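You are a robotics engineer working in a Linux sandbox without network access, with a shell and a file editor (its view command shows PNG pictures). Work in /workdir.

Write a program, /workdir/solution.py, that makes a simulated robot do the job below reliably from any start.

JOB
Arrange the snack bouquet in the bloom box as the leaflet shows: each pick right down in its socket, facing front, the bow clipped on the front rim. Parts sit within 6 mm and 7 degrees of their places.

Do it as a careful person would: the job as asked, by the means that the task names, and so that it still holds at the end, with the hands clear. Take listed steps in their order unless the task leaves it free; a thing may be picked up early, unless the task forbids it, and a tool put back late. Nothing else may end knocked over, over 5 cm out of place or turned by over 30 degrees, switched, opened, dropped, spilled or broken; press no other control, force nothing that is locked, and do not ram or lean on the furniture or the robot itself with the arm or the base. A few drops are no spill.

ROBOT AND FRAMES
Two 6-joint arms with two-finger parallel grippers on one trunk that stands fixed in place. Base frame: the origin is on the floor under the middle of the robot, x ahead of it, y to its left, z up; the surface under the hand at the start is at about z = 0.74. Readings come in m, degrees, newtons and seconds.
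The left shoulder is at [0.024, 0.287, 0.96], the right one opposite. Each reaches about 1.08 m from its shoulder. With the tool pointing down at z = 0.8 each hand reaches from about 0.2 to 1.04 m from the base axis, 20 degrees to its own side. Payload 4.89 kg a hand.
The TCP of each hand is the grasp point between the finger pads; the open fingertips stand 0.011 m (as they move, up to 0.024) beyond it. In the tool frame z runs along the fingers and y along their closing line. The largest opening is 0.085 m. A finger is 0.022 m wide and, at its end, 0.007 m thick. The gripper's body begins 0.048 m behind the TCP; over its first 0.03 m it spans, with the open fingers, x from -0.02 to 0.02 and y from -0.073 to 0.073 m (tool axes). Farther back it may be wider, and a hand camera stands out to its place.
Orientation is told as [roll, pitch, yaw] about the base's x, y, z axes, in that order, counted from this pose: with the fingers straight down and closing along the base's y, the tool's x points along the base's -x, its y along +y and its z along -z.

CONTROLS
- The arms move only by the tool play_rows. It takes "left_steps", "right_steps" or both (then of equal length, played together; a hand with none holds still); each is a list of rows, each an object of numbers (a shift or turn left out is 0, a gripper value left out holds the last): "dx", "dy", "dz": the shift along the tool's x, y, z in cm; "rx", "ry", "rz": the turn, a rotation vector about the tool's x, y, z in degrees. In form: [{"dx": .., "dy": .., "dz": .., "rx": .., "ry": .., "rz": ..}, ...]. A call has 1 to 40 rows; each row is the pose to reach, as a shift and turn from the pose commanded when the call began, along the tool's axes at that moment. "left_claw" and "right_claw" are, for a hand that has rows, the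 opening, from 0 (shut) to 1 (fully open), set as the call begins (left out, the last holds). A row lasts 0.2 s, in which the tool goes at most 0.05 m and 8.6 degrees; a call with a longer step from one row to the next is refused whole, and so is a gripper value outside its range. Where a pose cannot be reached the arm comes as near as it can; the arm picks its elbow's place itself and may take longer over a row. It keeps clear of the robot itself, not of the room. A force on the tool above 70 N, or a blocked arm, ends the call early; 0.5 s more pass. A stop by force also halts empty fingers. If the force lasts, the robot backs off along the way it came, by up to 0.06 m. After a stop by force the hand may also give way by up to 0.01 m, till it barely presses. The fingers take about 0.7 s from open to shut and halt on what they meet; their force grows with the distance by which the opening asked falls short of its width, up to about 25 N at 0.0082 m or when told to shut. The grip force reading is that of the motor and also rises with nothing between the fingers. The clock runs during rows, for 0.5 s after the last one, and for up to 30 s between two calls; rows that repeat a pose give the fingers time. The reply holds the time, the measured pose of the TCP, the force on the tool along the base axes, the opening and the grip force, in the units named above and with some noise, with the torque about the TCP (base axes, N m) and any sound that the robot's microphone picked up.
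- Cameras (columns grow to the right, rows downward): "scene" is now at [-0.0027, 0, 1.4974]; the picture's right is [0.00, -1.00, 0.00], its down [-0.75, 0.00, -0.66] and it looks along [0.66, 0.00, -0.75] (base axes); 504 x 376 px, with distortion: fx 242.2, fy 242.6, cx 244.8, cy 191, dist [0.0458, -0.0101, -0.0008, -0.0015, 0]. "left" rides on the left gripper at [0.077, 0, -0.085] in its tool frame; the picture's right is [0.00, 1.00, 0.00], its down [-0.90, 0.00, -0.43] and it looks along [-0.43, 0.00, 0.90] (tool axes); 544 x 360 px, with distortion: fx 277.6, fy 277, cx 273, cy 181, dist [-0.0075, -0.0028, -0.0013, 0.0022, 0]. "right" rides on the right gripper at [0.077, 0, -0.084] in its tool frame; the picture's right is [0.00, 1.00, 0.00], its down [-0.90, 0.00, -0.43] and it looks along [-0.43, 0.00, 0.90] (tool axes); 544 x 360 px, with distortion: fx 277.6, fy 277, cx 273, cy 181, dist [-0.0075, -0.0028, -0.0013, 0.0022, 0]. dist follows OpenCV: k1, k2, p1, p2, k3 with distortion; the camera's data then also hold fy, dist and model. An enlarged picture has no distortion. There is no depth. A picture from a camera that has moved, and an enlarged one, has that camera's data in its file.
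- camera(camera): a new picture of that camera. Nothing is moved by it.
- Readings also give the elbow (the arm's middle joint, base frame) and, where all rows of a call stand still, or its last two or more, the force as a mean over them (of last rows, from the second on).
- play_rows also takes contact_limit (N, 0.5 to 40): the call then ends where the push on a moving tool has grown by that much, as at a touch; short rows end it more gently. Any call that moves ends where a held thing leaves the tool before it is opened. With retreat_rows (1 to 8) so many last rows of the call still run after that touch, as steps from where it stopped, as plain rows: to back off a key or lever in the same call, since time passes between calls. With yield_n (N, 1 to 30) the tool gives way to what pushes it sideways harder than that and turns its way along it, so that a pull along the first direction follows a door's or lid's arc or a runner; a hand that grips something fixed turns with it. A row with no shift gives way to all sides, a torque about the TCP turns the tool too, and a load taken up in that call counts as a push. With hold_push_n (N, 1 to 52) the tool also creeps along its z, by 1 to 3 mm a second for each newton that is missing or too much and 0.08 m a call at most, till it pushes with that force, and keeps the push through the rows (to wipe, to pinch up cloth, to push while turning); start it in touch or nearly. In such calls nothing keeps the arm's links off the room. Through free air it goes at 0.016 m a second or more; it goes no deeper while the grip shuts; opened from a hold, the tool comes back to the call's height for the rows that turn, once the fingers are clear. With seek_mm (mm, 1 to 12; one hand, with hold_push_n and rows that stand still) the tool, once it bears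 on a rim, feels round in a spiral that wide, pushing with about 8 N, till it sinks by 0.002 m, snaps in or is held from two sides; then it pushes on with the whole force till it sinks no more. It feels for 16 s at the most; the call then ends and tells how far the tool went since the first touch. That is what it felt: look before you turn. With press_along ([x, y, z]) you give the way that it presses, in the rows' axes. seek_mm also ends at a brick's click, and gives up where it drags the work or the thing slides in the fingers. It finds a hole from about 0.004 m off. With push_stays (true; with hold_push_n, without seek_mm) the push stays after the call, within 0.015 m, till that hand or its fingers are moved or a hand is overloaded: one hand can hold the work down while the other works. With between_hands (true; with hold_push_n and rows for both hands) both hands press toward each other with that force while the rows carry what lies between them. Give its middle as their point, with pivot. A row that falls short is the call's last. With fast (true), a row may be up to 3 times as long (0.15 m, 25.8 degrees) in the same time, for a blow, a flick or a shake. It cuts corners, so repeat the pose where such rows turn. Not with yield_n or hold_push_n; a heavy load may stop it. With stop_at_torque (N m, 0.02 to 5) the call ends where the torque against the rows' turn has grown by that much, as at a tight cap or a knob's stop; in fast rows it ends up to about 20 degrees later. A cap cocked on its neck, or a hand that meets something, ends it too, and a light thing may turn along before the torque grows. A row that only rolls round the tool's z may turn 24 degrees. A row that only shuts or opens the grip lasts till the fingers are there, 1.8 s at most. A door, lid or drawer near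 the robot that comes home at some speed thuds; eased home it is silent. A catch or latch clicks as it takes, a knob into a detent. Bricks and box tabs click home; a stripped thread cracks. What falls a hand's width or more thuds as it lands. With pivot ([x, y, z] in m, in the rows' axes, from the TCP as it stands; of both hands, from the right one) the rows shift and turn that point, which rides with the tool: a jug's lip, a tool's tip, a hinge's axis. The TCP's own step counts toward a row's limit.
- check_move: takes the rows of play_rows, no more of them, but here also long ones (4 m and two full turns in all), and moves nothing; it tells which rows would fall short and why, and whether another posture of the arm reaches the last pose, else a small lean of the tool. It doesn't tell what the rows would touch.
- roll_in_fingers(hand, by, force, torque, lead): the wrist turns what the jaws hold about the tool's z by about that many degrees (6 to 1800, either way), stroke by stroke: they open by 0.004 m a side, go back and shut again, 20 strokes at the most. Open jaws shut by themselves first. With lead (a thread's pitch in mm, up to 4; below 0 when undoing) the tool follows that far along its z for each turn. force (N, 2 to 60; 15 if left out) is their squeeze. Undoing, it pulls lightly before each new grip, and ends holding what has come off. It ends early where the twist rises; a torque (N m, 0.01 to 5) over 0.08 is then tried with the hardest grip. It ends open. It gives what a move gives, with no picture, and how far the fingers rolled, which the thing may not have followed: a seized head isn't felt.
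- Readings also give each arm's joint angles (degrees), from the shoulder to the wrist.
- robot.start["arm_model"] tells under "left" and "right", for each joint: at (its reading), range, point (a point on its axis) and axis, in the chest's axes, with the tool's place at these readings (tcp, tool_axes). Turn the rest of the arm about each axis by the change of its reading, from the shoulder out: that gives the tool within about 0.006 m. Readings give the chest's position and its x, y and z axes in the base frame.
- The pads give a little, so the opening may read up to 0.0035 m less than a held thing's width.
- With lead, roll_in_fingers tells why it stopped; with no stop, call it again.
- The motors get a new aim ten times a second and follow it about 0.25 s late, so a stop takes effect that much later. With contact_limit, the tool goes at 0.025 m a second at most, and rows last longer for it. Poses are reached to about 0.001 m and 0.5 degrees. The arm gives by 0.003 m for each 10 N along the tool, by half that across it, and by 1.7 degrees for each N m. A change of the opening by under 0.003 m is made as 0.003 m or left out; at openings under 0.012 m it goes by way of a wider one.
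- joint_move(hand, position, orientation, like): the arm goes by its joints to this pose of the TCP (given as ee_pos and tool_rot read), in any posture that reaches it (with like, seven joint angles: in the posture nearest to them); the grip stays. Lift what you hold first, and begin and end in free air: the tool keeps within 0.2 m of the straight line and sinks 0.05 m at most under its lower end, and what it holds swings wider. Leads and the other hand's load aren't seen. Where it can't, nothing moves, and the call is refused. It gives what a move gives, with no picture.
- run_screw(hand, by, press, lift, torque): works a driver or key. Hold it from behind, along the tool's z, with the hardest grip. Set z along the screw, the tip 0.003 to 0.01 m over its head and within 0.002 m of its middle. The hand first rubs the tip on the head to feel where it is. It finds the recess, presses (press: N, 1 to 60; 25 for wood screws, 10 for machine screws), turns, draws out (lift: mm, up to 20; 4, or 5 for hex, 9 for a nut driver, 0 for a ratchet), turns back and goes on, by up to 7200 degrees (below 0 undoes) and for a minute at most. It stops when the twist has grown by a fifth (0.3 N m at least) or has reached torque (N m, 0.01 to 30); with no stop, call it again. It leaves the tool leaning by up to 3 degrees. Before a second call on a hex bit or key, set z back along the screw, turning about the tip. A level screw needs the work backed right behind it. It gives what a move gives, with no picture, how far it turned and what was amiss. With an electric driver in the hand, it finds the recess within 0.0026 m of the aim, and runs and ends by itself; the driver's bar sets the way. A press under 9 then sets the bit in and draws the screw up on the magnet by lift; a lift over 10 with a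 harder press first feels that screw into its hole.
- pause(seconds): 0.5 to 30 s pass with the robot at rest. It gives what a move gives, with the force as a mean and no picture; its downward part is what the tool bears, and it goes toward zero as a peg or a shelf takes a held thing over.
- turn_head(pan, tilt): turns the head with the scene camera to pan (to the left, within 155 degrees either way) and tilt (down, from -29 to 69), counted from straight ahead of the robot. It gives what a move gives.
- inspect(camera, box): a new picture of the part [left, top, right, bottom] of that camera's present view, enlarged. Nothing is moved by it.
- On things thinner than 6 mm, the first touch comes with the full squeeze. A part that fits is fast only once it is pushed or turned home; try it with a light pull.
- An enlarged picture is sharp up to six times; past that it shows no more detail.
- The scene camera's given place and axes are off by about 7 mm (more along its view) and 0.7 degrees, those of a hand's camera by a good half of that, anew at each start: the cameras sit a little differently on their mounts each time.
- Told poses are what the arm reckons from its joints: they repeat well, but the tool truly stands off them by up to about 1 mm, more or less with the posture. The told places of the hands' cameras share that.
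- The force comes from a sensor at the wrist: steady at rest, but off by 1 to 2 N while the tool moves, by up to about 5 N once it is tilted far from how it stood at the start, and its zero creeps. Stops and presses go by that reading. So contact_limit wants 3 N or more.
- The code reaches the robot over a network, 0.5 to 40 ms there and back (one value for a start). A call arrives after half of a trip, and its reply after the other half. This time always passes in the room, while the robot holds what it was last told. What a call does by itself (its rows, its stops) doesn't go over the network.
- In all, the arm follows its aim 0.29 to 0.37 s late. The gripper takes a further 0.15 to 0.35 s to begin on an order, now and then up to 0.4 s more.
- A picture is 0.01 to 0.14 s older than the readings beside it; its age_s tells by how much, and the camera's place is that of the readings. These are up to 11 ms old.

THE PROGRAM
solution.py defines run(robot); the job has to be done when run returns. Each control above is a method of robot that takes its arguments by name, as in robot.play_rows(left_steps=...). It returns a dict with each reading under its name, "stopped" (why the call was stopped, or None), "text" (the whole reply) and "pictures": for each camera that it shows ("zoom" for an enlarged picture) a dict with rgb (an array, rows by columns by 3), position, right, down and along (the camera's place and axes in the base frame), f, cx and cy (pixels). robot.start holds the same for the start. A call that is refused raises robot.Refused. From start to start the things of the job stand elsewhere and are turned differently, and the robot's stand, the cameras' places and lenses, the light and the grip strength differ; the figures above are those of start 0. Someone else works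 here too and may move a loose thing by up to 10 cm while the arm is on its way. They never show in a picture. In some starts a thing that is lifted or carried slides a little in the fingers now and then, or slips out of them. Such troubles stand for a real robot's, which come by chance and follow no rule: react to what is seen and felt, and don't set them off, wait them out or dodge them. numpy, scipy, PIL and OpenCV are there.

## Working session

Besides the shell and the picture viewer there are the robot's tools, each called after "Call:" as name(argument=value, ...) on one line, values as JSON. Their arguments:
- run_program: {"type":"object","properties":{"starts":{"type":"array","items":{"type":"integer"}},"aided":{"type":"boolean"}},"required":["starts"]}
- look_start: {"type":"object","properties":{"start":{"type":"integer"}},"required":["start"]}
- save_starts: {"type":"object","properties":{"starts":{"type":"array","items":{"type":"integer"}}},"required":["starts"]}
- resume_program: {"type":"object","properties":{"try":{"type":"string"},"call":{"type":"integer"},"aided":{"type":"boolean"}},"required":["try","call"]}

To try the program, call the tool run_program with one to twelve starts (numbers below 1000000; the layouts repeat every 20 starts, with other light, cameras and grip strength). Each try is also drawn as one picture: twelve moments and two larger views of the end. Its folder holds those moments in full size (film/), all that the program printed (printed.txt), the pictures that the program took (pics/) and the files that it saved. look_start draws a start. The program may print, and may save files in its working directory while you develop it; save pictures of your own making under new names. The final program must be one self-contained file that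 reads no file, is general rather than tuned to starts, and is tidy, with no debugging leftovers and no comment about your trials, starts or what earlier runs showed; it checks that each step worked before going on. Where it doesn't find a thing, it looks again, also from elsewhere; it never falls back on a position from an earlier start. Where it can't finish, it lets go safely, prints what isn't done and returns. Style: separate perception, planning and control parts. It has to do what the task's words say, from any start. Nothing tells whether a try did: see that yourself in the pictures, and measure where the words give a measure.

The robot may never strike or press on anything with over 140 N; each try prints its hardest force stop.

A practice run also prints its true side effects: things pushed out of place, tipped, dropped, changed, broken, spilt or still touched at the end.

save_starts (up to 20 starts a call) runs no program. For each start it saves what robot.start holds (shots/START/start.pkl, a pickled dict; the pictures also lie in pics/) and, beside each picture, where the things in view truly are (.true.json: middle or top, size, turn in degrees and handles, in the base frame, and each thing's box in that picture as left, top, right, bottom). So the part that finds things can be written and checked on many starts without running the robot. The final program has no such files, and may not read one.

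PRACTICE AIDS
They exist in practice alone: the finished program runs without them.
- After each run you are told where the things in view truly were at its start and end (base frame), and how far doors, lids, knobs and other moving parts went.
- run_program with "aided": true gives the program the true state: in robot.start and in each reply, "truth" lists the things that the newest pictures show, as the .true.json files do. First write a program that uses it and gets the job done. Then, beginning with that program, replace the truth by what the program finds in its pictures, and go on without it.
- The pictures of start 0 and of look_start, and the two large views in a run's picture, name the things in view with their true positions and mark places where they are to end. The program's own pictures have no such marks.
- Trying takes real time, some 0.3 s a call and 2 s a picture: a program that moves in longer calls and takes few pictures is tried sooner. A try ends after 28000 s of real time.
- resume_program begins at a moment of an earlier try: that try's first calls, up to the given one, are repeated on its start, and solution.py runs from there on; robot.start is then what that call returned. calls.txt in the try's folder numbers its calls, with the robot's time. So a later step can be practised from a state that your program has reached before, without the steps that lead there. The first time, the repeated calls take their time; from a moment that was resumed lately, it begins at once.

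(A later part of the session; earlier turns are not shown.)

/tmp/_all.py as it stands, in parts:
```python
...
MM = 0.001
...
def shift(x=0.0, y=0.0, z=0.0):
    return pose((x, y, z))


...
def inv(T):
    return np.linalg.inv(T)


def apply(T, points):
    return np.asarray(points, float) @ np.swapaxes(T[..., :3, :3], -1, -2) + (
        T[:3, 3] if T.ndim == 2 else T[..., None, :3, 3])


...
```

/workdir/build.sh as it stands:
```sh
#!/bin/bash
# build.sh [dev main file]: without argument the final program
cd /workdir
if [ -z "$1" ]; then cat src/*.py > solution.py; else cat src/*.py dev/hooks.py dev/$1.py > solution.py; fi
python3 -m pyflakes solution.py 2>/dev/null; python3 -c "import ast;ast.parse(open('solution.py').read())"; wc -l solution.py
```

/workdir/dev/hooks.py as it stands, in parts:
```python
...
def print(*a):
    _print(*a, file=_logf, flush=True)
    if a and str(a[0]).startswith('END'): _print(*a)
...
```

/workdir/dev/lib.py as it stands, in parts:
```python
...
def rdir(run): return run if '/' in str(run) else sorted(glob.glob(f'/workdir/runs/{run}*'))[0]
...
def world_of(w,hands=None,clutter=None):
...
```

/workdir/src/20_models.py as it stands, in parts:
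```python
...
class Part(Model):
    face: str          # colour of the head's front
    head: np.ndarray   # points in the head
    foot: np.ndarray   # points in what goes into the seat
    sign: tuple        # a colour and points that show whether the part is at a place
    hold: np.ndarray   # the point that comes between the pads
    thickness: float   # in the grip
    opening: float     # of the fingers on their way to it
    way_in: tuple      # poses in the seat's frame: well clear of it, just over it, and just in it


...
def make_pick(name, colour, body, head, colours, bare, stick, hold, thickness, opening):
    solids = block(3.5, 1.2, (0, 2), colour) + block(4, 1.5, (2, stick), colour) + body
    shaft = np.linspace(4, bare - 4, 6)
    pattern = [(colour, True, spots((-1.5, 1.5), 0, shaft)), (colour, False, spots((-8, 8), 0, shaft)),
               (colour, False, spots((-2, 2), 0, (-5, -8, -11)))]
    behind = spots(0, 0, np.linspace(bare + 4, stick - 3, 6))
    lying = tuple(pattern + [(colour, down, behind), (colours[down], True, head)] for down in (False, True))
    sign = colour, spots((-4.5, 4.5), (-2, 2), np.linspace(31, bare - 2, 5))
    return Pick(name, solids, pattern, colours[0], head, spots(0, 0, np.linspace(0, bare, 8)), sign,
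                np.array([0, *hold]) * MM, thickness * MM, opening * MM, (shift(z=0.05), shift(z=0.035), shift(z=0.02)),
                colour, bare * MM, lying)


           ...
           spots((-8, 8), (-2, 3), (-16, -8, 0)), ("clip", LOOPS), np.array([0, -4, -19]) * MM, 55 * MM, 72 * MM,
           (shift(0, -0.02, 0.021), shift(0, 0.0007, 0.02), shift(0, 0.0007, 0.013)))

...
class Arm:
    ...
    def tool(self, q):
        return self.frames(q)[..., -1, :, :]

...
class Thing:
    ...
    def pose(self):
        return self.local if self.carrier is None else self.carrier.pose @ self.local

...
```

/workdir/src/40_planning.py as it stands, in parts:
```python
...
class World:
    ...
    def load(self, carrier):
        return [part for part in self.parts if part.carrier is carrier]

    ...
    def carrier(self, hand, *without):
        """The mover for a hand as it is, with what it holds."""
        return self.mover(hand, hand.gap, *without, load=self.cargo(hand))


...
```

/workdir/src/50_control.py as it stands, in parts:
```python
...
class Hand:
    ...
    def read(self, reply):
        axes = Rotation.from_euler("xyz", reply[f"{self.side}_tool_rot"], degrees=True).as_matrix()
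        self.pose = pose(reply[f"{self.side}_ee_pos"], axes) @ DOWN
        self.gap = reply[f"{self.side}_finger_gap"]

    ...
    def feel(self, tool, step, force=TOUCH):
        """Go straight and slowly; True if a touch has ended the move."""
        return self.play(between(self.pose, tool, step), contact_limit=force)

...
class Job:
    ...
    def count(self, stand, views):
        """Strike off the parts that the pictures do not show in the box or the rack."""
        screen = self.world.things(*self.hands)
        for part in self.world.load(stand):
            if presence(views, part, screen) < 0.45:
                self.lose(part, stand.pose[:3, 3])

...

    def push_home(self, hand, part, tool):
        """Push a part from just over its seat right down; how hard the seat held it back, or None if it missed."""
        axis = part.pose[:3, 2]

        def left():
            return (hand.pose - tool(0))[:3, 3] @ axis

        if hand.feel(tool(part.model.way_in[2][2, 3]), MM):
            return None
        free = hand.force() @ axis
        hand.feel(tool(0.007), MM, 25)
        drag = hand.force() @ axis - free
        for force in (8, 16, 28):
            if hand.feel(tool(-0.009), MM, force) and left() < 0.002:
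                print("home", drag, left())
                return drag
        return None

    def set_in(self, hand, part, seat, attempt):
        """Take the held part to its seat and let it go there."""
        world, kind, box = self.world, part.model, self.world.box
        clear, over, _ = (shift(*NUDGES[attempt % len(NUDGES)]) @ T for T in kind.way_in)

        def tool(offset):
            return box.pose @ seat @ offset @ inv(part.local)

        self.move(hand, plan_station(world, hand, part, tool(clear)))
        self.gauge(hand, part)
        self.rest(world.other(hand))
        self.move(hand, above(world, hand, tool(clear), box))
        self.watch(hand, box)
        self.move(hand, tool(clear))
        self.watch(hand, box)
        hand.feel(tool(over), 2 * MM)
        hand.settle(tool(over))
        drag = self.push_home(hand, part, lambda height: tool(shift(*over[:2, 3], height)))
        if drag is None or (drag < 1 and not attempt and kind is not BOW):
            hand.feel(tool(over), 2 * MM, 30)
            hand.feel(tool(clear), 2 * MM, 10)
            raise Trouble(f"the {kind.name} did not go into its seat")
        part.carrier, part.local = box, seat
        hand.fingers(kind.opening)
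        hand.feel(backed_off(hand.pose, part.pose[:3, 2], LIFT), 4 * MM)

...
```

```bash
cd /workdir; cut -c1-190 runs/013_start5/log.txt | sed -n '18,130p'
```

```text
  179 c64   find_stand v23-25 snack rack -> (<[545. 193. 740.] -94> 0.134) 
  179 c64   fit v23-25 -> Fit([548.79 193.57 740.  ] -94.8 sh 0.92 n 367) 
  179 c64  place pink daisy
  179 c64   take right pink daisy
  193 c68    fit v26-26 -> Fit([ 618.71 -256.26  740.  ] -96.8 sh 0.96 n 113) 
  205 c72    closed right 7.5 42.7 [0.0, 0.9, 0.0]
  208 c73   set_in right pink daisy
  216 c75    gauge right pink daisy
  236 c84     fit v27-28 -> Fit([381.62  39.8  830.47] -91.1 sh 0.98 n 110) 
  236 c84     fit v27-29 -> Fit([381.    40.57 829.63] -90.6 sh 0.92 n 131) 
  236 c84    gauge moved [-0.49 -0.52  0.72] [ 0.24 -0.12 -0.17] gap 7.5
  249 c88    fit v30-30 -> Fit([530.28 -45.28 740.  ] -155.3 sh 0.79 n 357) 
  251 c90    fit v31-31 -> Fit([530.3  -45.36 740.  ] -155.3 sh 0.83 n 363) 
  258 c94    touch, left [-0.57 -0.31  7.5 ] F [-0.6, 0.0, -0.8] gap 0.0075
  262 c96    EXC in set_in Trouble the pink daisy did not go into its seat
pink daisy: the pink daisy did not go into its seat
  264 c97   closed right 7.5 43.2 [-0.2, 0.8, -1.1]
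  264 c97   set_in right pink daisy
  271 c100    gauge right pink daisy
  288 c108     fit v32-33 -> Fit([380.72  40.55 826.32] -150.7 sh 0.94 n 98) 
  288 c108     fit v32-34 -> Fit([380.85  40.78 826.63] -150.1 sh 0.95 n 122) 
  288 c108    gauge moved [-1.52 -0.05 -3.28] [-0.2  -0.01 -0.08] gap 7.5
  288 c108    route 5 0.15 0.1s [22.21 30.  ]
  304 c115    fit v35-35 -> Fit([530.64 -45.09 740.  ] -155.4 sh 0.83 n 375) 
  306 c117    fit v36-36 -> Fit([530.58 -44.93 740.  ] -155.4 sh 0.80 n 356) 
  315 c121    touch, left [ 0.29 -0.31  1.42] F [0.4, -0.2, -0.5] gap 0.0075
  320 c123    EXC in set_in Trouble the pink daisy did not go into its seat
pink daisy: the pink daisy did not go into its seat
  321 c124   closed right 7.5 42.6 [0.2, 0.3, -1.0]
  321 c124   set_in right pink daisy
  327 c126    gauge right pink daisy
  343 c133     fit v37-38 -> Fit([379.66  40.75 830.73] -150.3 sh 0.95 n 92) 
  343 c133     fit v37-39 -> Fit([379.94  41.   831.05] -150.8 sh 0.94 n 120) 
  343 c133    gauge moved [ 0.21 -0.19  0.6 ] [-0.04  0.01 -0.52] gap 7.5
  359 c139    fit v40-40 -> Fit([530.61 -45.14 740.  ] -155.4 sh 0.80 n 363) 
  360 c141    fit v41-41 -> Fit([530.62 -45.02 740.  ] -155.4 sh 0.80 n 356) 
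  369 c145    touch, left [ 0.34 -0.12  1.05] F [0.1, 0.3, 0.9] gap 0.0075
  374 c147    EXC in set_in Trouble the pink daisy did not go into its seat
pink daisy: the pink daisy did not go into its seat
  376 c148   closed right 7.5 42.8 [0.0, -0.4, -0.3]
  376 c148   set_in right pink daisy
  383 c151    gauge right pink daisy
  393 c155     route 5 0.15 0.2s [21.74 21.95]
  404 c161     fit v42-43 -> Fit([379.98  39.67 828.79] -150.2 sh 0.92 n 96) 
  404 c161     fit v42-44 -> Fit([380.24  39.85 828.98] -150.3 sh 0.94 n 122) 
  404 c161    gauge moved [-0.49 -0.02 -1.06] [-0.12 -0.11 -0.4 ] gap 7.5
  420 c168    fit v45-45 -> Fit([530.63 -45.12 740.  ] -155.4 sh 0.80 n 366) 
  422 c170    fit v46-46 -> Fit([530.77 -44.75 740.  ] -155.4 sh 0.79 n 348) 
  442 c178    touch, left [ 0.36 -0.27  8.63] F [1.7, 0.3, 2.1] gap 0.0075
home 1.4563407536897808 -0.0003645927176085843
  447 c180  place white daisy
  447 c180   take right white daisy
  454 c183    fit v47-47 -> Fit([ 618.72 -255.46  740.  ] -97.0 sh 0.94 n 106) 
  466 c187    closed right 7.5 43.2 [-0.2, 0.9, 0.6]
  469 c188   set_in right white daisy
  476 c190    gauge right white daisy
  476 c190     route None 0.15 0.6s [30.   23.66]
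  496 c199     fit v48-49 -> Fit([380.95  40.54 829.4 ] -120.3 sh 0.97 n 113) 
  496 c199     fit v48-50 -> Fit([381.27  41.12 829.9 ] -120.7 sh 0.96 n 136) 
  496 c199    gauge moved [-0.86 -1.34  0.08] [ 0.1  -0.16 -0.84] gap 7.5
  507 c202    fit v51-51 -> Fit([530.77 -45.06 740.  ] -155.4 sh 0.82 n 431) 
  510 c204    fit v52-52 -> Fit([530.63 -44.99 740.  ] -155.4 sh 0.82 n 366) 
  529 c212    touch, left [ 0.09 -0.26  8.96] F [1.4, 1.7, 3.1] gap 0.0075
home 0.6964188625593826 -3.9328865344423796e-05
  536 c214    EXC in set_in Trouble the white daisy did not go into its seat
white daisy: the white daisy did not go into its seat
  538 c215   closed right 7.5 42.5 [-0.3, 0.7, -0.5]
  538 c215   set_in right white daisy
  542 c217    gauge right white daisy
  563 c226     fit v53-54 -> Fit([380.58  39.69 831.89] -150.2 sh 0.84 n 102) 
  563 c226     fit v53-55 -> Fit([380.51  39.42 831.93] -149.9 sh 0.82 n 125) 
  563 c226    gauge moved [0.96 0.52 1.75] [ 0.83  0.2  -0.14] gap 7.5
  563 c226    route 5 0.15 0.1s [20.81 30.  ]
  576 c232    fit v56-56 -> Fit([530.01 -45.47 740.  ] -155.2 sh 0.81 n 423) 
  579 c234    fit v57-57 -> Fit([529.9  -45.25 740.  ] -155.2 sh 0.80 n 358) 
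  597 c242    touch, left [-0.27 -0.23 14.19] F [-0.7, 0.3, 2.1] gap 0.0075
  600 c243    touch, left [-0.06 -0.37 14.1 ] F [0.3, 0.8, 2.2] gap 0.0075
  603 c244    touch, left [ 0.56 -0.96 14.06] F [-0.3, 0.6, 4.6] gap 0.0075
  610 c246    EXC in set_in Trouble the white daisy did not go into its seat
white daisy: the white daisy did not go into its seat
  611 c247   closed right 7.5 42.4 [0.2, 0.5, -0.6]
  611 c247   set_in right white daisy
  616 c249    gauge right white daisy
  616 c249     route 5 0.15 0.2s [30.   29.88]
  636 c258     fit v58-59 -> Fit([378.87  38.64 824.67] -148.3 sh 0.92 n 109) 
  636 c258     fit v58-60 -> Fit([379.28  39.38 825.08] -148.3 sh 0.91 n 128) 
  636 c258    gauge moved [ 0.13 -0.07 -5.3 ] [-0.71 -1.04  1.45] gap 7.5
  646 c261    fit v61-61 -> Fit([530.04 -44.92 740.  ] -155.2 sh 0.80 n 425) 
  648 c263    fit v62-62 -> Fit([529.97 -44.99 740.  ] -155.2 sh 0.79 n 360) 
  667 c271    touch, left [ 0.38 -0.12  8.81] F [0.5, 1.3, 2.5] gap 0.0075
home 0.8580889918414112 -0.0001805969847820257
  673 c273  place white daisy
  673 c273   take right white daisy
  679 c276    fit v63-63 -> Fit([ 619.19 -256.27  740.  ] -96.9 sh 0.95 n 180) 
  690 c280    closed right 7.5 42.9 [0.3, 1.4, 0.5]
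  694 c281   set_in right white daisy
  701 c283    gauge right white daisy
  701 c283     route None 0.15 1.2s [30. 23.]
  701 c283     route 5 0.05 0.0s [30. 23.]
  724 c293     fit v64-65 -> Fit([380.72  39.63 830.56] -119.9 sh 0.73 n 93) 
  724 c293     fit v64-66 -> Fit([380.13  40.31 830.14] -120.3 sh 0.74 n 119) 
  724 c293    gauge moved [-0.8  -0.24  1.64] [ 1.13  0.04 -0.48] gap 7.5
  736 c297    fit v67-67 -> Fit([530.  -45.4 740. ] -155.2 sh 0.79 n 412) 
  739 c299    fit v68-68 -> Fit([529.94 -45.27 740.  ] -155.2 sh 0.83 n 344) 
  747 c303    touch, left [0.06 0.09 5.1 ] F [1.2, 0.8, 0.3] gap 0.0075
  751 c305    EXC in set_in Trouble the white daisy did not go into its seat
white daisy: the white daisy did not go into its seat
  752 c306   closed right 7.5 42.3 [-0.2, 0.2, -0.2]
  752 c306   set_in right white daisy
  757 c308    gauge right white daisy
  757 c308     route 6 0.15 0.3s [30.  28.4]
  778 c318     fit v69-70 -> Fit([379.61  39.78 823.77] -148.7 sh 0.96 n 112) 
  778 c318     fit v69-71 -> Fit([379.93  40.33 823.98] -148.8 sh 0.96 n 133) 
```

```bash
cd /workdir && cut -c1-190 runs/013_start5/log.txt | sed -n '131,260p' | grep -v ' fit v\|route\|set_in\|gauge right\|closed'; cat > /tmp/a.py <<'E'
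import sys;sys.path.insert(0,'/workdir/dev')
from lib import *
# true pose of the held pick against the estimate, at each view
for n in range(26,110):
    try:d=pickle.load(open(rdir('013')+'/v%03d.pk'%n,'rb'))
    except Exception: break
    w=world_of(d['world'],d['hands']);p=[p for p in w.parts if p.carrier in w.hands]
    if not p or d['cam']!='right':continue
    p=p[0];c=apply(p.pose,[0,-.0065,.0455]);t=[t for t in d['truth'] if t['name'].startswith(p.model.name)]
    if not t: continue
    t=min(t,key=lambda t:np.linalg.norm(t['centre']-c));print(n,int(d['t']),p.model.name,apply(inv(p.carrier.pose),t['centre'])*1000,apply(inv(p.carrier.pose),c)*1000,t['tilt'])
E
python3 /tmp/a.py
```

```text
  778 c318    gauge moved [ 0.03 -0.86 -5.2 ] [-0.87 -0.17  1.29] gap 7.5
  800 c328    touch, left [0.11 0.06 1.56] F [0.6, 1.4, 0.4] gap 0.0075
white daisy: the white daisy did not go into its seat
  830 c342    gauge moved [ 0.11  0.11 -0.14] [-0.04  0.06 -1.54] gap 7.5
  852 c353    touch, left [0.09 0.12 2.11] F [-0.3, 1.7, -0.6] gap 0.0075
white daisy: the white daisy did not go into its seat
  881 c366    gauge moved [0.25 0.2  0.81] [-0.06 -0.01 -0.3 ] gap 7.5
  903 c377    touch, left [0.28 0.2  1.67] F [-0.9, 0.8, 0.2] gap 0.0075
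white daisy: the white daisy did not go into its seat
  936 c393    gauge moved [-0.42  0.08 -1.6 ] [ 0.19 -0.1   1.35] gap 7.5
  955 c402    touch, left [0.4  0.41 2.16] F [1.4, 2.1, -1.3] gap 0.0075
white daisy: the white daisy did not go into its seat
  986 c416    gauge moved [-0.   -0.01  1.27] [-0.07  0.08 -1.2 ] gap 7.5
 1008 c427    touch, left [-0.16  0.44  4.38] F [-0.9, 2.4, 0.2] gap 0.0075
white daisy: the white daisy did not go into its seat
 1037 c441    gauge moved [-0.04  0.27 -0.5 ] [0.04 0.   1.54] gap 7.5
 1057 c450    touch, left [ 0.51 -0.43  1.45] F [-0.4, 1.7, 0.7] gap 0.0075
white daisy: the white daisy did not go into its seat
 1089 c465    gauge moved [ 0.3  -0.39  0.19] [ 0.1  -0.    0.16] gap 7.5
 1111 c475    touch, left [0.4  0.01 1.51] F [-0.3, 1.2, 0.9] gap 0.0075
white daisy: the white daisy did not go into its seat
 1117 c478   lay_down right white daisy
 1125 c481    STOP stopped in row 17 (right hand): the held thing left the tool; the commanded pose is now the measured one
 1125 c481    EXC in lay_down Trouble stopped in row 17 (right hand): the held thing left the tool; the commanded pose is now the measured one
 1125 c481   EXC in place Trouble stopped in row 17 (right hand): the held thing left the tool; the commanded pose is now the measured one
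END ['white daisy', 'pink daisy', 'owl', 'greeting', 'owl', 'wafer', 'wafer', 'coconut', 'coconut', 'money', 'money', 'money', 'bow'] cpu 46.952570126
29 236 pink daisy [-1.79  2.88 40.2 ] [-0.92  2.93 40.8 ] 0
30 248 pink daisy [-2.42  2.84 44.21] [-1.53  3.65 40.1 ] 20
31 250 pink daisy [-2.18  2.79 44.61] [-1.53  3.65 40.1 ] 19
34 288 pink daisy [-2.66  2.38 43.52] [-1.53  3.65 40.1 ] 1
35 304 pink daisy [-2.48  2.46 43.21] [-3.06  3.52 43.36] 20
36 306 pink daisy [-3.08  2.66 43.65] [-3.06  3.52 43.36] 20
39 343 pink daisy [-2.83  3.05 43.32] [-3.06  3.52 43.36] 0
40 358 pink daisy [-2.17  3.13 43.51] [-2.91  3.68 42.76] 20
41 360 pink daisy [-2.59  3.22 43.6 ] [-2.91  3.68 42.76] 20
44 403 pink daisy [-2.64  2.49 44.31] [-2.91  3.68 42.76] 0
45 420 pink daisy [-2.1   3.11 43.78] [-3.53  3.59 43.8 ] 20
46 421 pink daisy [-1.91  2.85 43.63] [-3.53  3.59 43.8 ] 20
50 496 white daisy [-0.09  1.72 41.09] [ 0.43  2.55 40.79] 0
51 507 white daisy [ 0.88  0.85 40.28] [-0.66  3.97 40.73] 6
52 509 white daisy [ 0.89  1.14 40.7 ] [-0.66  3.97 40.73] 6
55 563 white daisy [ 0.97  0.31 40.39] [-0.66  3.97 40.73] 0
56 576 white daisy [ 1.01  0.64 41.13] [ 0.43  4.12 39.08] 6
57 578 white daisy [ 0.83  0.53 44.22] [ 0.43  4.12 39.08] 6
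60 635 white daisy [ 0.49  0.66 43.92] [ 0.43  4.12 39.08] 2
61 645 white daisy [ 0.39  0.73 43.37] [-0.08  3.55 44.3 ] 6
62 647 white daisy [ 0.49  0.32 44.41] [-0.08  3.55 44.3 ] 6
66 724 white daisy [-0.72  0.5  40.29] [ 0.46  2.63 40.28] 1
67 736 white daisy [-0.6   0.36 40.5 ] [-0.36  3.74 38.77] 6
68 738 white daisy [ 0.17  0.49 44.34] [-0.36  3.74 38.77] 6
71 778 white daisy [ 0.74  0.43 44.41] [-0.36  3.74 38.77] 1
72 789 white daisy [ 0.13  0.9  43.93] [-0.34  3.84 43.88] 6
73 791 white daisy [ 0.16  0.15 45.05] [-0.34  3.84 43.88] 6
76 829 white daisy [ 0.28  0.72 44.  ] [-0.34  3.84 43.88] 0
77 840 white daisy [ 0.21  0.41 44.4 ] [-0.35  3.71 44.01] 6
78 843 white daisy [ 0.1   0.79 44.43] [-0.35  3.71 44.01] 6
81 880 white daisy [ 0.67  0.31 44.  ] [-0.35  3.71 44.01] 0
82 892 white daisy [ 0.6   0.6  43.85] [-0.14  3.46 43.2 ] 6
83 894 white daisy [ 0.58  0.65 43.98] [-0.14  3.46 43.2 ] 6
86 935 white daisy [ 0.26  0.54 44.2 ] [-0.14  3.46 43.2 ] 0
87 944 white daisy [ 0.45  0.43 44.69] [-0.49  3.54 44.82] 6
88 946 white daisy [ 0.28 -0.19 44.24] [-0.49  3.54 44.82] 6
91 985 white daisy [-0.01  0.48 44.4 ] [-0.49  3.54 44.82] 0
92 997 white daisy [-0.16  0.79 43.83] [-0.56  3.49 43.54] 6
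93 999 white daisy [-0.19  0.45 44.25] [-0.56  3.49 43.54] 6
96 1037 white daisy [ 0.3   0.27 44.  ] [-0.56  3.49 43.54] 0
97 1046 white daisy [ 0.32  0.12 44.61] [-0.42  3.25 44.05] 6
98 1048 white daisy [-0.21 -0.12 44.37] [-0.42  3.25 44.05] 6
101 1089 white daisy [ 0.93  0.13 44.61] [-0.42  3.25 44.05] 0
102 1099 white daisy [ 0.55  0.59 44.09] [-0.1   3.71 43.87] 6
103 1102 white daisy [ 0.48  0.77 44.2 ] [-0.1   3.71 43.87] 6
```

```bash
cd /workdir
cat > solution.py <<'E'
import numpy as np
from scipy.spatial.transform import Rotation as R
def run(robot):
    r=robot.pause(seconds=2);F0=np.array(r['right_contact_force']);p0=np.array(r['right_ee_pos'])
    A=R.from_euler('xyz',r['right_tool_rot'],degrees=True).as_matrix()@np.diag([-1,1,-1.])
    for dz in [.2]*20+[-.2]*18:
        robot.play_rows(right_steps=[dict(dz=dz/2),dict(dz=dz)]);r=robot.pause(seconds=1)
        print(((np.array(r['right_ee_pos'])-p0)@A*1000).round(1),((np.array(r['right_contact_force'])-F0)@A).round(1))
E
```

```text
(no output)
```

Call:
resume_program(try="runs/011_start5", call=97)

```text
start 5: the program ran to its end; ended at 351 s after 77 calls; force stops 0; side effects: bq pink1 is still touched; picture: runs/014_start5/film.png
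truly, at the start (base frame, m): bloom box middle [0.53, -0.046, 0.774], turned -155.0 degrees; pink daisy pick middle [0.516, -0.292, 0.801], turned -97.0 degrees; white daisy pick middle [0.587, -0.203, 0.801], turned -97.0 degrees; white daisy pick middle [0.576, -0.299, 0.801], turned -97.0 degrees; pink daisy pick middle [0.646, -0.21, 0.801], turned -97.0 degrees; owl pick middle [0.712, -0.218, 0.828], turned -97.0 degrees; greeting pick middle [0.641, -0.306, 0.823], turned -97.0 degrees; owl pick middle [0.701, -0.313, 0.828], turned -97.0 degrees; coconut pick middle [0.455, 0.25, 0.837], turned -95.0 degrees; wafer pick middle [0.514, 0.245, 0.848], turned -95.0 degrees; wafer pick middle [0.506, 0.149, 0.848], turned -95.0 degrees; coconut pick middle [0.447, 0.154, 0.837], turned -95.0 degrees; money pick middle [0.578, 0.24, 0.874], turned -95.0 degrees; money pick middle [0.57, 0.144, 0.874], turned -95.0 degrees; money pick middle [0.638, 0.235, 0.874], turned -95.0 degrees; clip-on bow middle [0.529, -0.196, 0.786], turned -97.0 degrees
truly, at the end (base frame, m): bloom box middle [0.53, -0.045, 0.774], turned -155.0 degrees; pink daisy pick middle [0.589, 0.029, 0.851], turned -154.0 degrees; white daisy pick middle [0.587, -0.203, 0.801], turned -97.0 degrees; pink daisy pick middle [0.647, -0.21, 0.801], turned -97.0 degrees; owl pick middle [0.712, -0.218, 0.828], turned -97.0 degrees; coconut pick middle [0.455, 0.25, 0.837], turned -95.0 degrees; wafer pick middle [0.514, 0.245, 0.848], turned -95.0 degrees; wafer pick middle [0.506, 0.149, 0.848], turned -95.0 degrees; coconut pick middle [0.447, 0.154, 0.837], turned -95.0 degrees; money pick middle [0.578, 0.24, 0.874], turned -95.0 degrees; money pick middle [0.57, 0.144, 0.874], turned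 -95.0 degrees; money pick middle [0.638, 0.235, 0.874], turned -95.0 degrees; clip-on bow middle [0.528, -0.197, 0.786], turned -97.0 degrees; snack rack middle [0.549, 0.194, 0.759], turned -95.0 degrees; bouquet leaflet middle [0.878, -0.028, 0.873], turned -92.0 degrees; trimmings rack middle [0.619, -0.255, 0.77], turned -97.0 degrees
[0.2 0.3 2.3] [-0.  -0.2  0.1]
[-0.3  0.5  3.8] [ 0.2 -0.4 -0. ]
[-0.4  0.7  5.8] [-0.2 -0.6 -0.8]
[-0.   1.   8.3] [-0.1 -0.4 -0.5]
[-0.3  0.6 10.1] [ 0.4 -1.6 -1.1]
[-0.2  0.9 12. ] [-0.3 -1.2 -1.2]
[-0.2  0.9 13.7] [-1.1 -1.1 -1.9]
[-0.1  0.3 15.2] [ 0.1 -0.1 -3. ]
[ 0.1  0.4 17.1] [-0.8 -0.6 -3.1]
[-0.1  0.6 19.4] [-0.3 -1.1 -4. ]
[ 0.1  0.5 21.3] [-0.2 -0.6 -3.4]
[-0.5  0.6 23.2] [ 0.4 -1.  -3.5]
[-0.1  0.7 25.3] [-0.5 -0.4 -3.5]
[-0.2  0.8 27.5] [-0.1 -1.4 -3.8]
[ 0.   0.7 29.6] [ 0.1 -1.3 -4.4]
[ 0.1  0.7 31. ] [-0.8 -1.6 -4. ]
[-0.1  0.6 33.2] [ 0.3 -0.7 -3.9]
[-0.1  0.7 35.4] [-0.3 -2.  -3.9]
[-0.4  0.8 36.3] [ 0.8 -1.1 -5.4]
[-0.3  1.  36.4] [  1.5  -1.3 -10.1]
[-0.5  0.7 36.3] [ 0.5 -1.2 -5.9]
[-0.5  0.7 36.1] [-0.2 -0.8 -1.2]
[-0.1  0.4 34.8] [-1.8 -0.7  2.2]
[-0.3  0.3 32.8] [-1.5  0.   1.8]
[-0.2  0.3 31.1] [-1.3 -1.   2.2]
[-0.2  0.3 29.4] [-1.4 -0.7  2.5]
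[-0.2  0.6 26.2] [-1.2 -1.  -0. ]
[ 0.1  0.5 25. ] [-1.2 -0.8  2.7]
[-0.2  0.4 23.3] [-0.4  0.   2.7]
[-0.1  0.5 21.2] [-1.1 -0.5  2.4]
[-0.3  0.5 19.1] [-0.4 -0.6  2.5]
[-0.2  0.4 16.8] [-0.7 -1.1  2.1]
[ 0.1  0.2 15.2] [-0.8 -0.3  2.4]
[-0.2  0.7 12.4] [-0.4 -0.5  0.7]
[-0.3  0.2 10.2] [ 0.1 -0.7  0.8]
[0.4 0.2 8.6] [ 0.1 -0.4 -0.1]
[0.1 0.5 6.2] [-0.   0.1  0.2]
[-0.1  0.   3.9] [-0.4 -0.5 -0.4]
```

```bash
cd /workdir && cat > dev/ed.py <<'E'
G,M,P,L,C=['/workdir/src/%s.py'%n for n in('10_geometry','20_models','30_perception','40_planning','50_control')]
H='/workdir/dev/hooks.py'
def sub(f,a,b):
    s=open(f).read();assert s.count(a)==1,(f,s.count(a),a);open(f,'w').write(s.replace(a,b))
def swap(f,start,end,new):
    s=open(f).read();a=s.index(start);b=s.index(end,a+1) if end else len(s);open(f,'w').write(s[:a]+new+s[b:])
E
python3 - <<'E'
import sys;sys.path.insert(0,'/workdir/dev')
from ed import *
swap(C,'    def push_home(','    def set_in(','''    def push_home(self, hand, part, tool):
        """Push a part from just over its seat right down; how hard the seat held it back, or None if it missed."""
        axis, halfway = part.pose[:3, 2], part.model.way_in[2][2, 3]

        def left():
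            return (hand.pose - tool(0))[:3, 3] @ axis

        free = hand.force() @ axis
        if hand.feel(tool(halfway), MM, 10) and left() > halfway + 0.005:
            return None
        drag = hand.force() @ axis - free
        for force, within in ((9, 0.0015), (16, 0.008), (28, 0.008)):
            if hand.feel(tool(-0.009), MM, force) and left() < within:
                print("home", drag, left())
                return drag
        return None

''')
sub(M,'shift(z=0.035), shift(z=0.02))','shift(z=0.037), shift(z=0.014))')
sub(M,'shift(0, 0.0007, 0.013)','shift(0, 0.0007, 0.008)')
sub(M,'and just in it','and halfway in')
E
./build.sh main_try
```

```text
1690 solution.py
```

Call:
run_program(starts=[15,17], aided=true)

```text
start 15: the program ran to its end; ended at 2019 s after 717 calls; force stops 0; side effects: none; picture: runs/015_start15/film.png
truly, at the start (base frame, m): bloom box middle [0.481, 0.085, 0.774], turned 163.0 degrees; pink daisy pick middle [0.45, -0.263, 0.801], turned -93.0 degrees; white daisy pick middle [0.516, -0.171, 0.801], turned -93.0 degrees; white daisy pick middle [0.51, -0.267, 0.801], turned -93.0 degrees; pink daisy pick middle [0.576, -0.174, 0.801], turned -93.0 degrees; owl pick middle [0.641, -0.178, 0.828], turned -93.0 degrees; greeting pick middle [0.576, -0.27, 0.823], turned -93.0 degrees; owl pick middle [0.636, -0.274, 0.828], turned -93.0 degrees; coconut pick middle [0.399, 0.386, 0.837], turned -88.0 degrees; wafer pick middle [0.458, 0.388, 0.848], turned -88.0 degrees; wafer pick middle [0.462, 0.292, 0.848], turned -88.0 degrees; coconut pick middle [0.402, 0.29, 0.837], turned -88.0 degrees; money pick middle [0.522, 0.39, 0.874], turned -88.0 degrees; money pick middle [0.526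, 0.294, 0.874], turned -88.0 degrees; money pick middle [0.582, 0.393, 0.874], turned -88.0 degrees; clip-on bow middle [0.457, -0.167, 0.786], turned -93.0 degrees
truly, at the end (base frame, m): bloom box middle [0.482, 0.085, 0.774], turned 163.0 degrees; pink daisy pick middle [0.566, 0.107, 0.821], turned 160.0 degrees; white daisy pick middle [0.518, 0.121, 0.823], turned 167.0 degrees; white daisy pick middle [0.471, 0.136, 0.823], turned 163.0 degrees; pink daisy pick middle [0.425, 0.15, 0.821], turned 161.0 degrees; owl pick middle [0.423, 0.117, 0.847], turned 164.0 degrees; coconut pick middle [0.574, 0.049, 0.852], turned 162.0 degrees; wafer pick middle [0.517, 0.067, 0.869], turned 163.0 degrees; wafer pick middle [0.442, 0.089, 0.869], turned 163.0 degrees; coconut pick middle [0.385, 0.107, 0.852], turned 163.0 degrees; money pick middle [0.549, 0.024, 0.89], turned 163.0 degrees; money pick middle [0.471, 0.048, 0.896], turned 163.0 degrees; money pick middle [0.391, 0.071, 0.89], turned 163.0 degrees; clip-on bow middle [0.396, -0.031, 0.75], turned -59.0 degrees; trimmings rack middle [0.551, -0.221, 0.77], turned -94.0 degrees; coconut snack box middle [0.52, -0.357, 0.771], turned -91.0 degrees
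Traceback (most recent call last):
  File "solution.py", line 1686, in run
    job.survey(); _dump(); job.arrange()
                           ~~~~~~~~~~~^^
  File "solution.py", line 1589, in arrange
    self.audit()
    ~~~~~~~~~~^^
  File "solution.py", line 1642, in g
    try: r = f(*a, **k)
             ~^^^^^^^^^
  File "solution.py", line 1382, in audit
    views = self.look_round(hand, apply(box.pose, ring(95, 56, 80)), 0.03, self.world.things(box, *self.hands), 4,
  File "solution.py", line 1186, in look_round
    self.rest(world.other(hand))
    ~~~~~~~~~^^^^^^^^^^^^^^^^^^^
  File "solution.py", line 1171, in rest
    self.move(hand, hand.home)
    ~~~~~~~~~^^^^^^^^^^^^^^^^^
  File "solution.py", line 1163, in move
    raise Trouble(f"no free way for the {hand.side} hand")
<run_path>.Trouble: no free way for the right hand
END ['bow'] cpu 55.382997951

start 17: the program ran to its end; ended at 21 s after 12 calls; force stops 0; side effects: none; picture: runs/015_start17/film.png
truly, at the start (base frame, m): bloom box middle [0.714, 0.047, 0.774], turned 7.0 degrees; pink daisy pick middle [0.635, -0.232, 0.801], turned -91.0 degrees; white daisy pick middle [0.698, -0.137, 0.801], turned -91.0 degrees; white daisy pick middle [0.695, -0.233, 0.801], turned -91.0 degrees; pink daisy pick middle [0.758, -0.139, 0.801], turned -91.0 degrees; owl pick middle [0.823, -0.14, 0.828], turned -91.0 degrees; greeting pick middle [0.761, -0.235, 0.823], turned -91.0 degrees; owl pick middle [0.821, -0.236, 0.828], turned -91.0 degrees; coconut pick middle [0.519, 0.269, 0.837], turned -78.0 degrees; wafer pick middle [0.578, 0.281, 0.848], turned -78.0 degrees; wafer pick middle [0.597, 0.187, 0.848], turned -78.0 degrees; coconut pick middle [0.538, 0.175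, 0.837], turned -78.0 degrees; money pick middle [0.64, 0.294, 0.874], turned -78.0 degrees; money pick middle [0.659, 0.2, 0.874], turned -78.0 degrees; money pick middle [0.699, 0.306, 0.874], turned -78.0 degrees; clip-on bow middle [0.639, -0.136, 0.786], turned -91.0 degrees
truly, at the end (base frame, m): bloom box middle [0.714, 0.047, 0.774], turned 7.0 degrees; pink daisy pick middle [0.635, -0.232, 0.801], turned -91.0 degrees; white daisy pick middle [0.698, -0.137, 0.801], turned -91.0 degrees; white daisy pick middle [0.695, -0.233, 0.801], turned -91.0 degrees; pink daisy pick middle [0.758, -0.139, 0.801], turned -91.0 degrees; owl pick middle [0.823, -0.14, 0.828], turned -91.0 degrees; greeting pick middle [0.761, -0.235, 0.823], turned -91.0 degrees; owl pick middle [0.821, -0.236, 0.828], turned -91.0 degrees; coconut pick middle [0.519, 0.269, 0.837], turned -78.0 degrees; wafer pick middle [0.578, 0.281, 0.848], turned -78.0 degrees; wafer pick middle [0.597, 0.187, 0.848], turned -78.0 degrees; coconut pick middle [0.538, 0.175, 0.837], turned -78.0 degrees; money pick middle [0.64, 0.294, 0.874], turned -78.0 degrees; money pick middle [0.659, 0.2, 0.874], turned -78.0 degrees; money pick middle [0.699, 0.306, 0.874], turned -78.0 degrees; clip-on bow middle [0.639, -0.136, 0.786], turned -91.0 degrees
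Traceback (most recent call last):
  File "solution.py", line 1686, in run
    job.survey(); _dump(); job.arrange()
    ~~~~~~~~~~^^
  File "solution.py", line 1307, in survey
    self.find_stands()
    ~~~~~~~~~~~~~~~~^^
  File "solution.py", line 1642, in g
    try: r = f(*a, **k)
             ~^^^^^^^^^
  File "solution.py", line 1218, in find_stands
    raise Trouble(f"the {wanted[0].model.name} is not to be seen")
<run_path>.Trouble: the bloom box is not to be seen
END ['pink daisy', 'white daisy', 'white daisy', 'pink daisy', 'owl', 'greeting', 'owl', 'wafer', 'wafer', 'coconut', 'coconut', 'money', 'money', 'money', 'bow'] cpu 4.72184951
```

```bash
cd /workdir; cat > dev/sl.sh <<'E'
#!/bin/bash
# short log
d=$(ls -d /workdir/runs/$1* | head -1)
grep -v ' fit v\|route [0-9]\|set_in [lr]\|gauge [lr]\|closed\| take [lr]\|EXC in\|touch, left' $d/log.txt | cut -c1-${2:-150}
E
chmod +x dev/sl.sh; dev/sl.sh 015_start15 | sed -n '12,200p' | head -120; cat runs/015_start17/log.txt
```

```text
  139 c55   find_stand v20-22 flower rack -> (<[ 548. -223.  740.] -94> 0.500) 
  139 c55  take_stock snack rack
  160 c62   find_stand v23-25 snack rack -> (<[494. 341. 740.] -89> 0.113) 
  160 c62  place pink daisy
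  215 c80    gauge moved [ 0.74 -0.97  1.27] [ 0.14 -0.04  0.7 ] gap 7.7
home 4.324531483460764 0.0012433922012940592
  262 c97  place white daisy
  302 c112    gauge moved [ 0.24 -0.13  0.48] [ 0.04  0.45 -0.47] gap 7.7
home 3.8628527052540726 0.0001267907728055163
  344 c128  place white daisy
  391 c145    gauge moved [1.3  0.47 0.77] [ 0.82 -0.25  1.12] gap 7.7
home 5.002571897245404 0.00030584256880768023
  436 c162  place pink daisy
  477 c178     route None 0.15 0.2s [27.1  20.87]
  483 c182    gauge moved [-0.33 -0.43 -1.24] [-0.    0.2  -0.33] gap 7.7
  483 c182    route None 0.15 0.2s [20.94 30.  ]
  483 c182    route None 0.05 0.4s [20.94 30.  ]
home 4.355725948536548 -0.0011366880223036154
  529 c200  audit 
  561 c210  place owl
  624 c232    gauge moved [ 0.43 -0.37  0.22] [ 0.03  0.04 -0.79] gap 1.2
home 3.4513072557400415 0.0006637413114916311
  674 c251  place greeting
  724 c265     route None 0.15 0.4s [30.   27.83]
  732 c270    gauge moved [ 1.15 -0.58  0.49] [-0.3  -0.05 -0.1 ] gap 4.1000000000000005
  732 c270    route None 0.15 0.2s [27.58 30.  ]
home 3.8041261672993243 0.00018346136808019848
  780 c288  place owl
  837 c307    gauge moved [ 1.54 -3.55  1.59] [-1.23 -0.27 -0.19] gap 4.1000000000000005
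  837 c307    route None 0.15 0.2s [22.78 30.  ]
home 3.2235423378439663 0.0009179599430693914
  883 c324  audit 
  918 c336  place wafer
  972 c354    gauge moved [1.46 0.53 0.31] [ 0.2  -0.14 -0.12] gap 10.8
home 2.6558260430123433 0.0005204059044522159
 1012 c371  place wafer
 1067 c391    gauge moved [ 1.25 -0.34 -0.12] [ 0.09 -0.16  0.19] gap 10.8
home 5.193801545110372 6.144857639957373e-05
 1105 c406  place coconut
 1161 c424    gauge moved [ 0.9  -0.66  1.08] [-0.57 -0.06  0.01] gap 13.899999999999999
home 5.315971013703767 0.001542987832170123
 1210 c443  place coconut
 1258 c461    gauge moved [ 0.14 -1.42  1.26] [-0.57 -0.02  0.69] gap 13.899999999999999
home 4.2448589044061595 0.0014351123199955315
 1303 c478  audit 
 1327 c488  place money
 1350 c496    route None 0.15 0.7s [29.2 30. ]
 1379 c505    gauge moved [ 1.15 -0.4   1.55] [-0.15 -0.13 -0.07] gap 1.2
home 4.447306923469281 0.0002465095915812202
 1421 c521  place money
 1445 c529    route None 0.15 0.8s [29.09 30.  ]
 1445 c529    route None 0.05 0.8s [29.09 30.  ]
 1445 c529    route None 0.0 0.8s [29.09 30.  ]
money: no free way for the left hand
 1448 c530    route None 0.15 0.9s [29.09 30.  ]
 1448 c530    route None 0.05 0.9s [29.09 30.  ]
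 1478 c539    gauge moved [ 0.95 -0.98  1.84] [-0.14 -0.21  0.18] gap 1.2
home 1.99818872052036 -0.0002484611923993124
 1520 c555  place money
 1545 c564    route None 0.15 0.8s [29.7 30. ]
 1545 c564    route None 0.05 0.8s [29.7 30. ]
 1571 c572    gauge moved [2.42 0.03 2.39] [ 0.85 -0.13 -0.46] gap 1.2
home 1.935942226632759 0.002609693051520003
 1614 c589  audit 
 1641 c600  place bow
bow: the bow is not to be seen in the hand
bow: the bow is not to be seen in the hand
bow: the bow is not to be seen in the hand
bow: the bow is not to be seen in the hand
bow: the bow is not to be seen in the hand
bow: the bow is not to be seen in the hand
bow: the bow is not to be seen in the hand
bow: the bow is not to be seen in the hand
 2005 c713   lay_down right bow
 2014 c715    lose bow
 2014 c715    withdraw right
 2019 c717  audit 
 2019 c717   route None 0.15 0.2s [26.62 30.  ]
 2019 c717   route None 0.05 0.9s [26.62 30.  ]
 2019 c717   route None 0.0 0.9s [26.62 30.  ]
END ['bow'] cpu 55.382997951
   10 c2  find_stands 
   12 c4   find_stand v1-1 bloom box -> (<[ 766. -622.  740.] -35> 0.093) 
   12 c4   find_stand v1-1 flower rack -> (<[ 759. -195.  740.] -92> 0.559) 
   12 c4   find_stand v1-1 snack rack -> (<[648. 242. 740.] -77> 0.238) 
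   14 c6   find_stand v2-2 bloom box -> (<[ 727. -317.  740.] -27> 0.031) 
   17 c8   find_stand v3-3 bloom box -> (<[ 792. -574.  740.] 155> 0.068) 
   18 c10   find_stand v4-4 bloom box -> (<[ 774. -583.  740.] -69> 0.096) 
   21 c12   find_stand v5-5 bloom box -> (<[ 714. -538.  740.] -93> 0.081) 
   21 c12   EXC in find_stands Trouble the bloom box is not to be seen
END ['pink daisy', 'white daisy', 'white daisy', 'pink daisy', 'owl', 'greeting', 'owl', 'wafer', 'wafer', 'coconut', 'coconut', 'money', 'money', 'money', 'bow'] cpu 4.72184951
```

View /workdir/runs/015_start15/film.png

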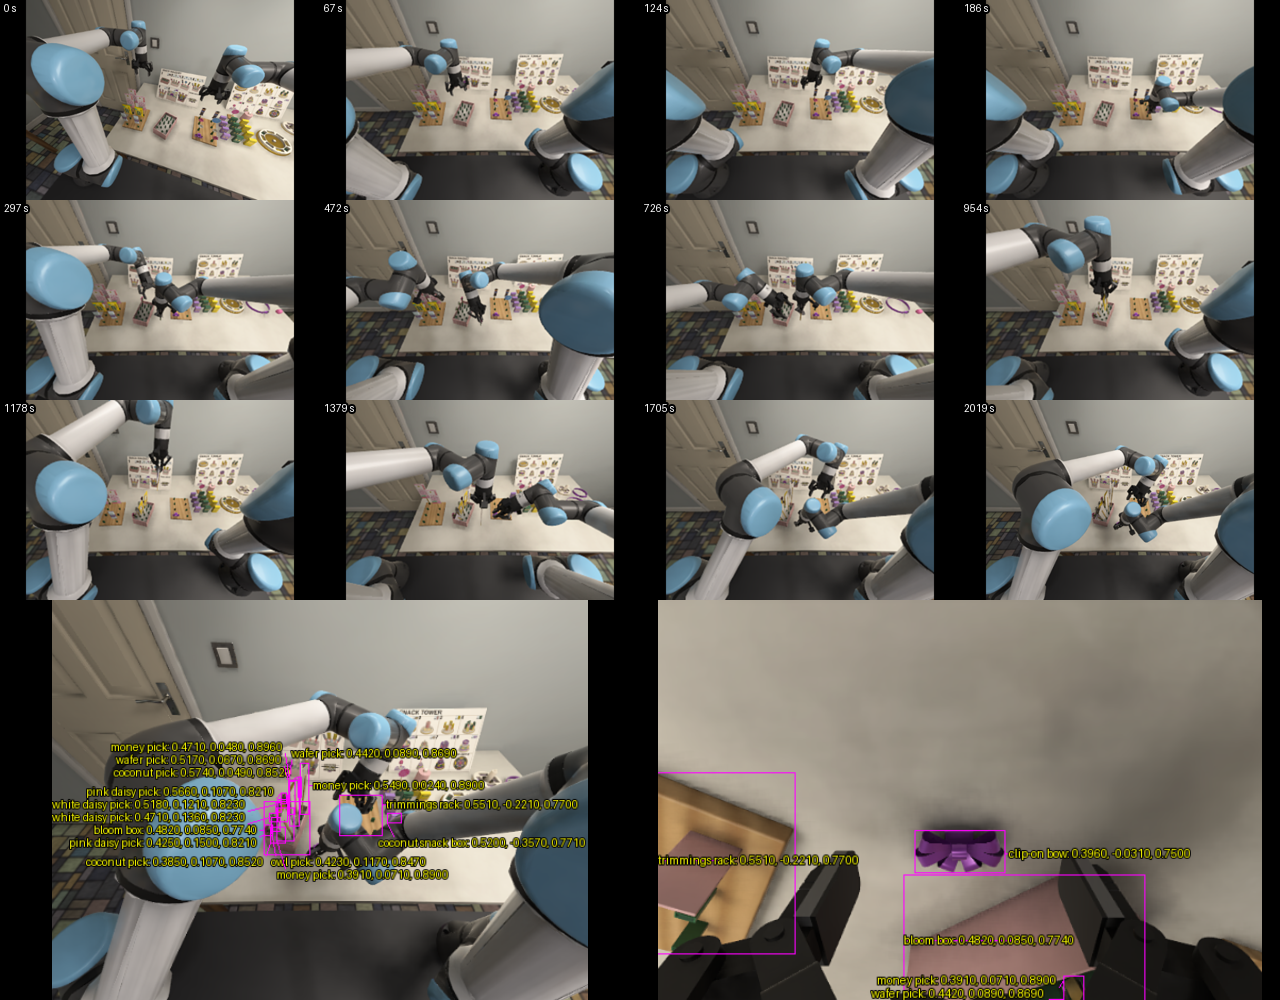

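```bash
cd /workdir && ls -la --time-style=full-iso runs/015_start15 | awk '{print $7,$9}' | sed -n '4,12p;30,31p;100,101p;180,200p' | cut -c1-8,19- | tr '\n' ' '; echo; ls -la --time-style=full-iso runs/015_start17 | awk '{print $7,$9}' | cut -c1-8,19- | tr '\n' ' '; echo; ls -la --time-style=full-iso runs/013_start5 runs/014_start5 runs/011_start5| grep 'film.png\|solution\|v001' ; awk '{print $4}' runs/015_start15/calls.txt | sort | uniq -c; du -sh runs; df -h . | tail -1; nproc; ps aux --sort=-%cpu | head -5 | cut -c1-150
```

```text
00:00:00 calls.txt 06:52:01 end.pk 06:52:58 film 00:00:00 film.png 06:52:01 log.txt 06:51:30 pics 06:52:01 printed.txt 05:47:22 solution.py 05:47:40 v001.pk 05:50:15 v019.pk 05:50:35 v020.pk 06:23:42 v089.pk 06:23:53 v090.pk 
  05:48:01 . 05:47:23 .. 00:00:00 calls.txt 05:47:54 end.pk 05:48:01 film 00:00:00 film.png 05:47:54 log.txt 05:47:54 pics 05:47:54 printed.txt 05:47:23 solution.py 05:47:38 v001.pk 05:47:43 v002.pk 05:47:46 v003.pk 05:47:50 v004.pk 05:47:54 v005.pk 
-rw-r--r--  1 agent agent 1451729 1970-01-01 00:00:00.000000000 +0000 film.png
-rw-r--r--  1 agent agent   72166 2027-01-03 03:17:12.045769276 +0000 solution.py
-rw-r--r--  1 agent agent  312586 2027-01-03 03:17:26.129770360 +0000 v001.pk
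-rw-r--r--  1 agent agent 1365739 1970-01-01 00:00:00.000000000 +0000 film.png
-rw-r--r--  1 agent agent   82981 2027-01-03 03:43:32.102959863 +0000 solution.py
-rw-r--r--  1 agent agent  312602 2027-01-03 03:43:46.909349416 +0000 v001.pk
-rw-r--r--  1 agent agent 1471690 1970-01-01 00:00:00.000000000 +0000 film.png
-rw-r--r--  1 agent agent     515 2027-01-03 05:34:53.520500811 +0000 solution.py
    150 inspect
     28 pause
    538 play_rows
      1 turn_head
595M	runs
/dev/vda        252G  2.1G   80G   3% /
2
USER       PID %CPU %MEM    VSZ   RSS TTY      STAT START   TIME COMMAND
root      1601  0.3  0.0      0     0 ?        I    01:10   1:08 [kdamond.0]
root         1  0.2  0.3  65376 13136 ?        S<Ll Jan02   1:10 /process_api --firecracker-init --addr 0.0.0.0:2024 --max-ws-buffer-size 32768 --bloc
root      3567  0.0  0.0      0     0 ?        I    05:21   0:00 [kworker/1:1-events]
```

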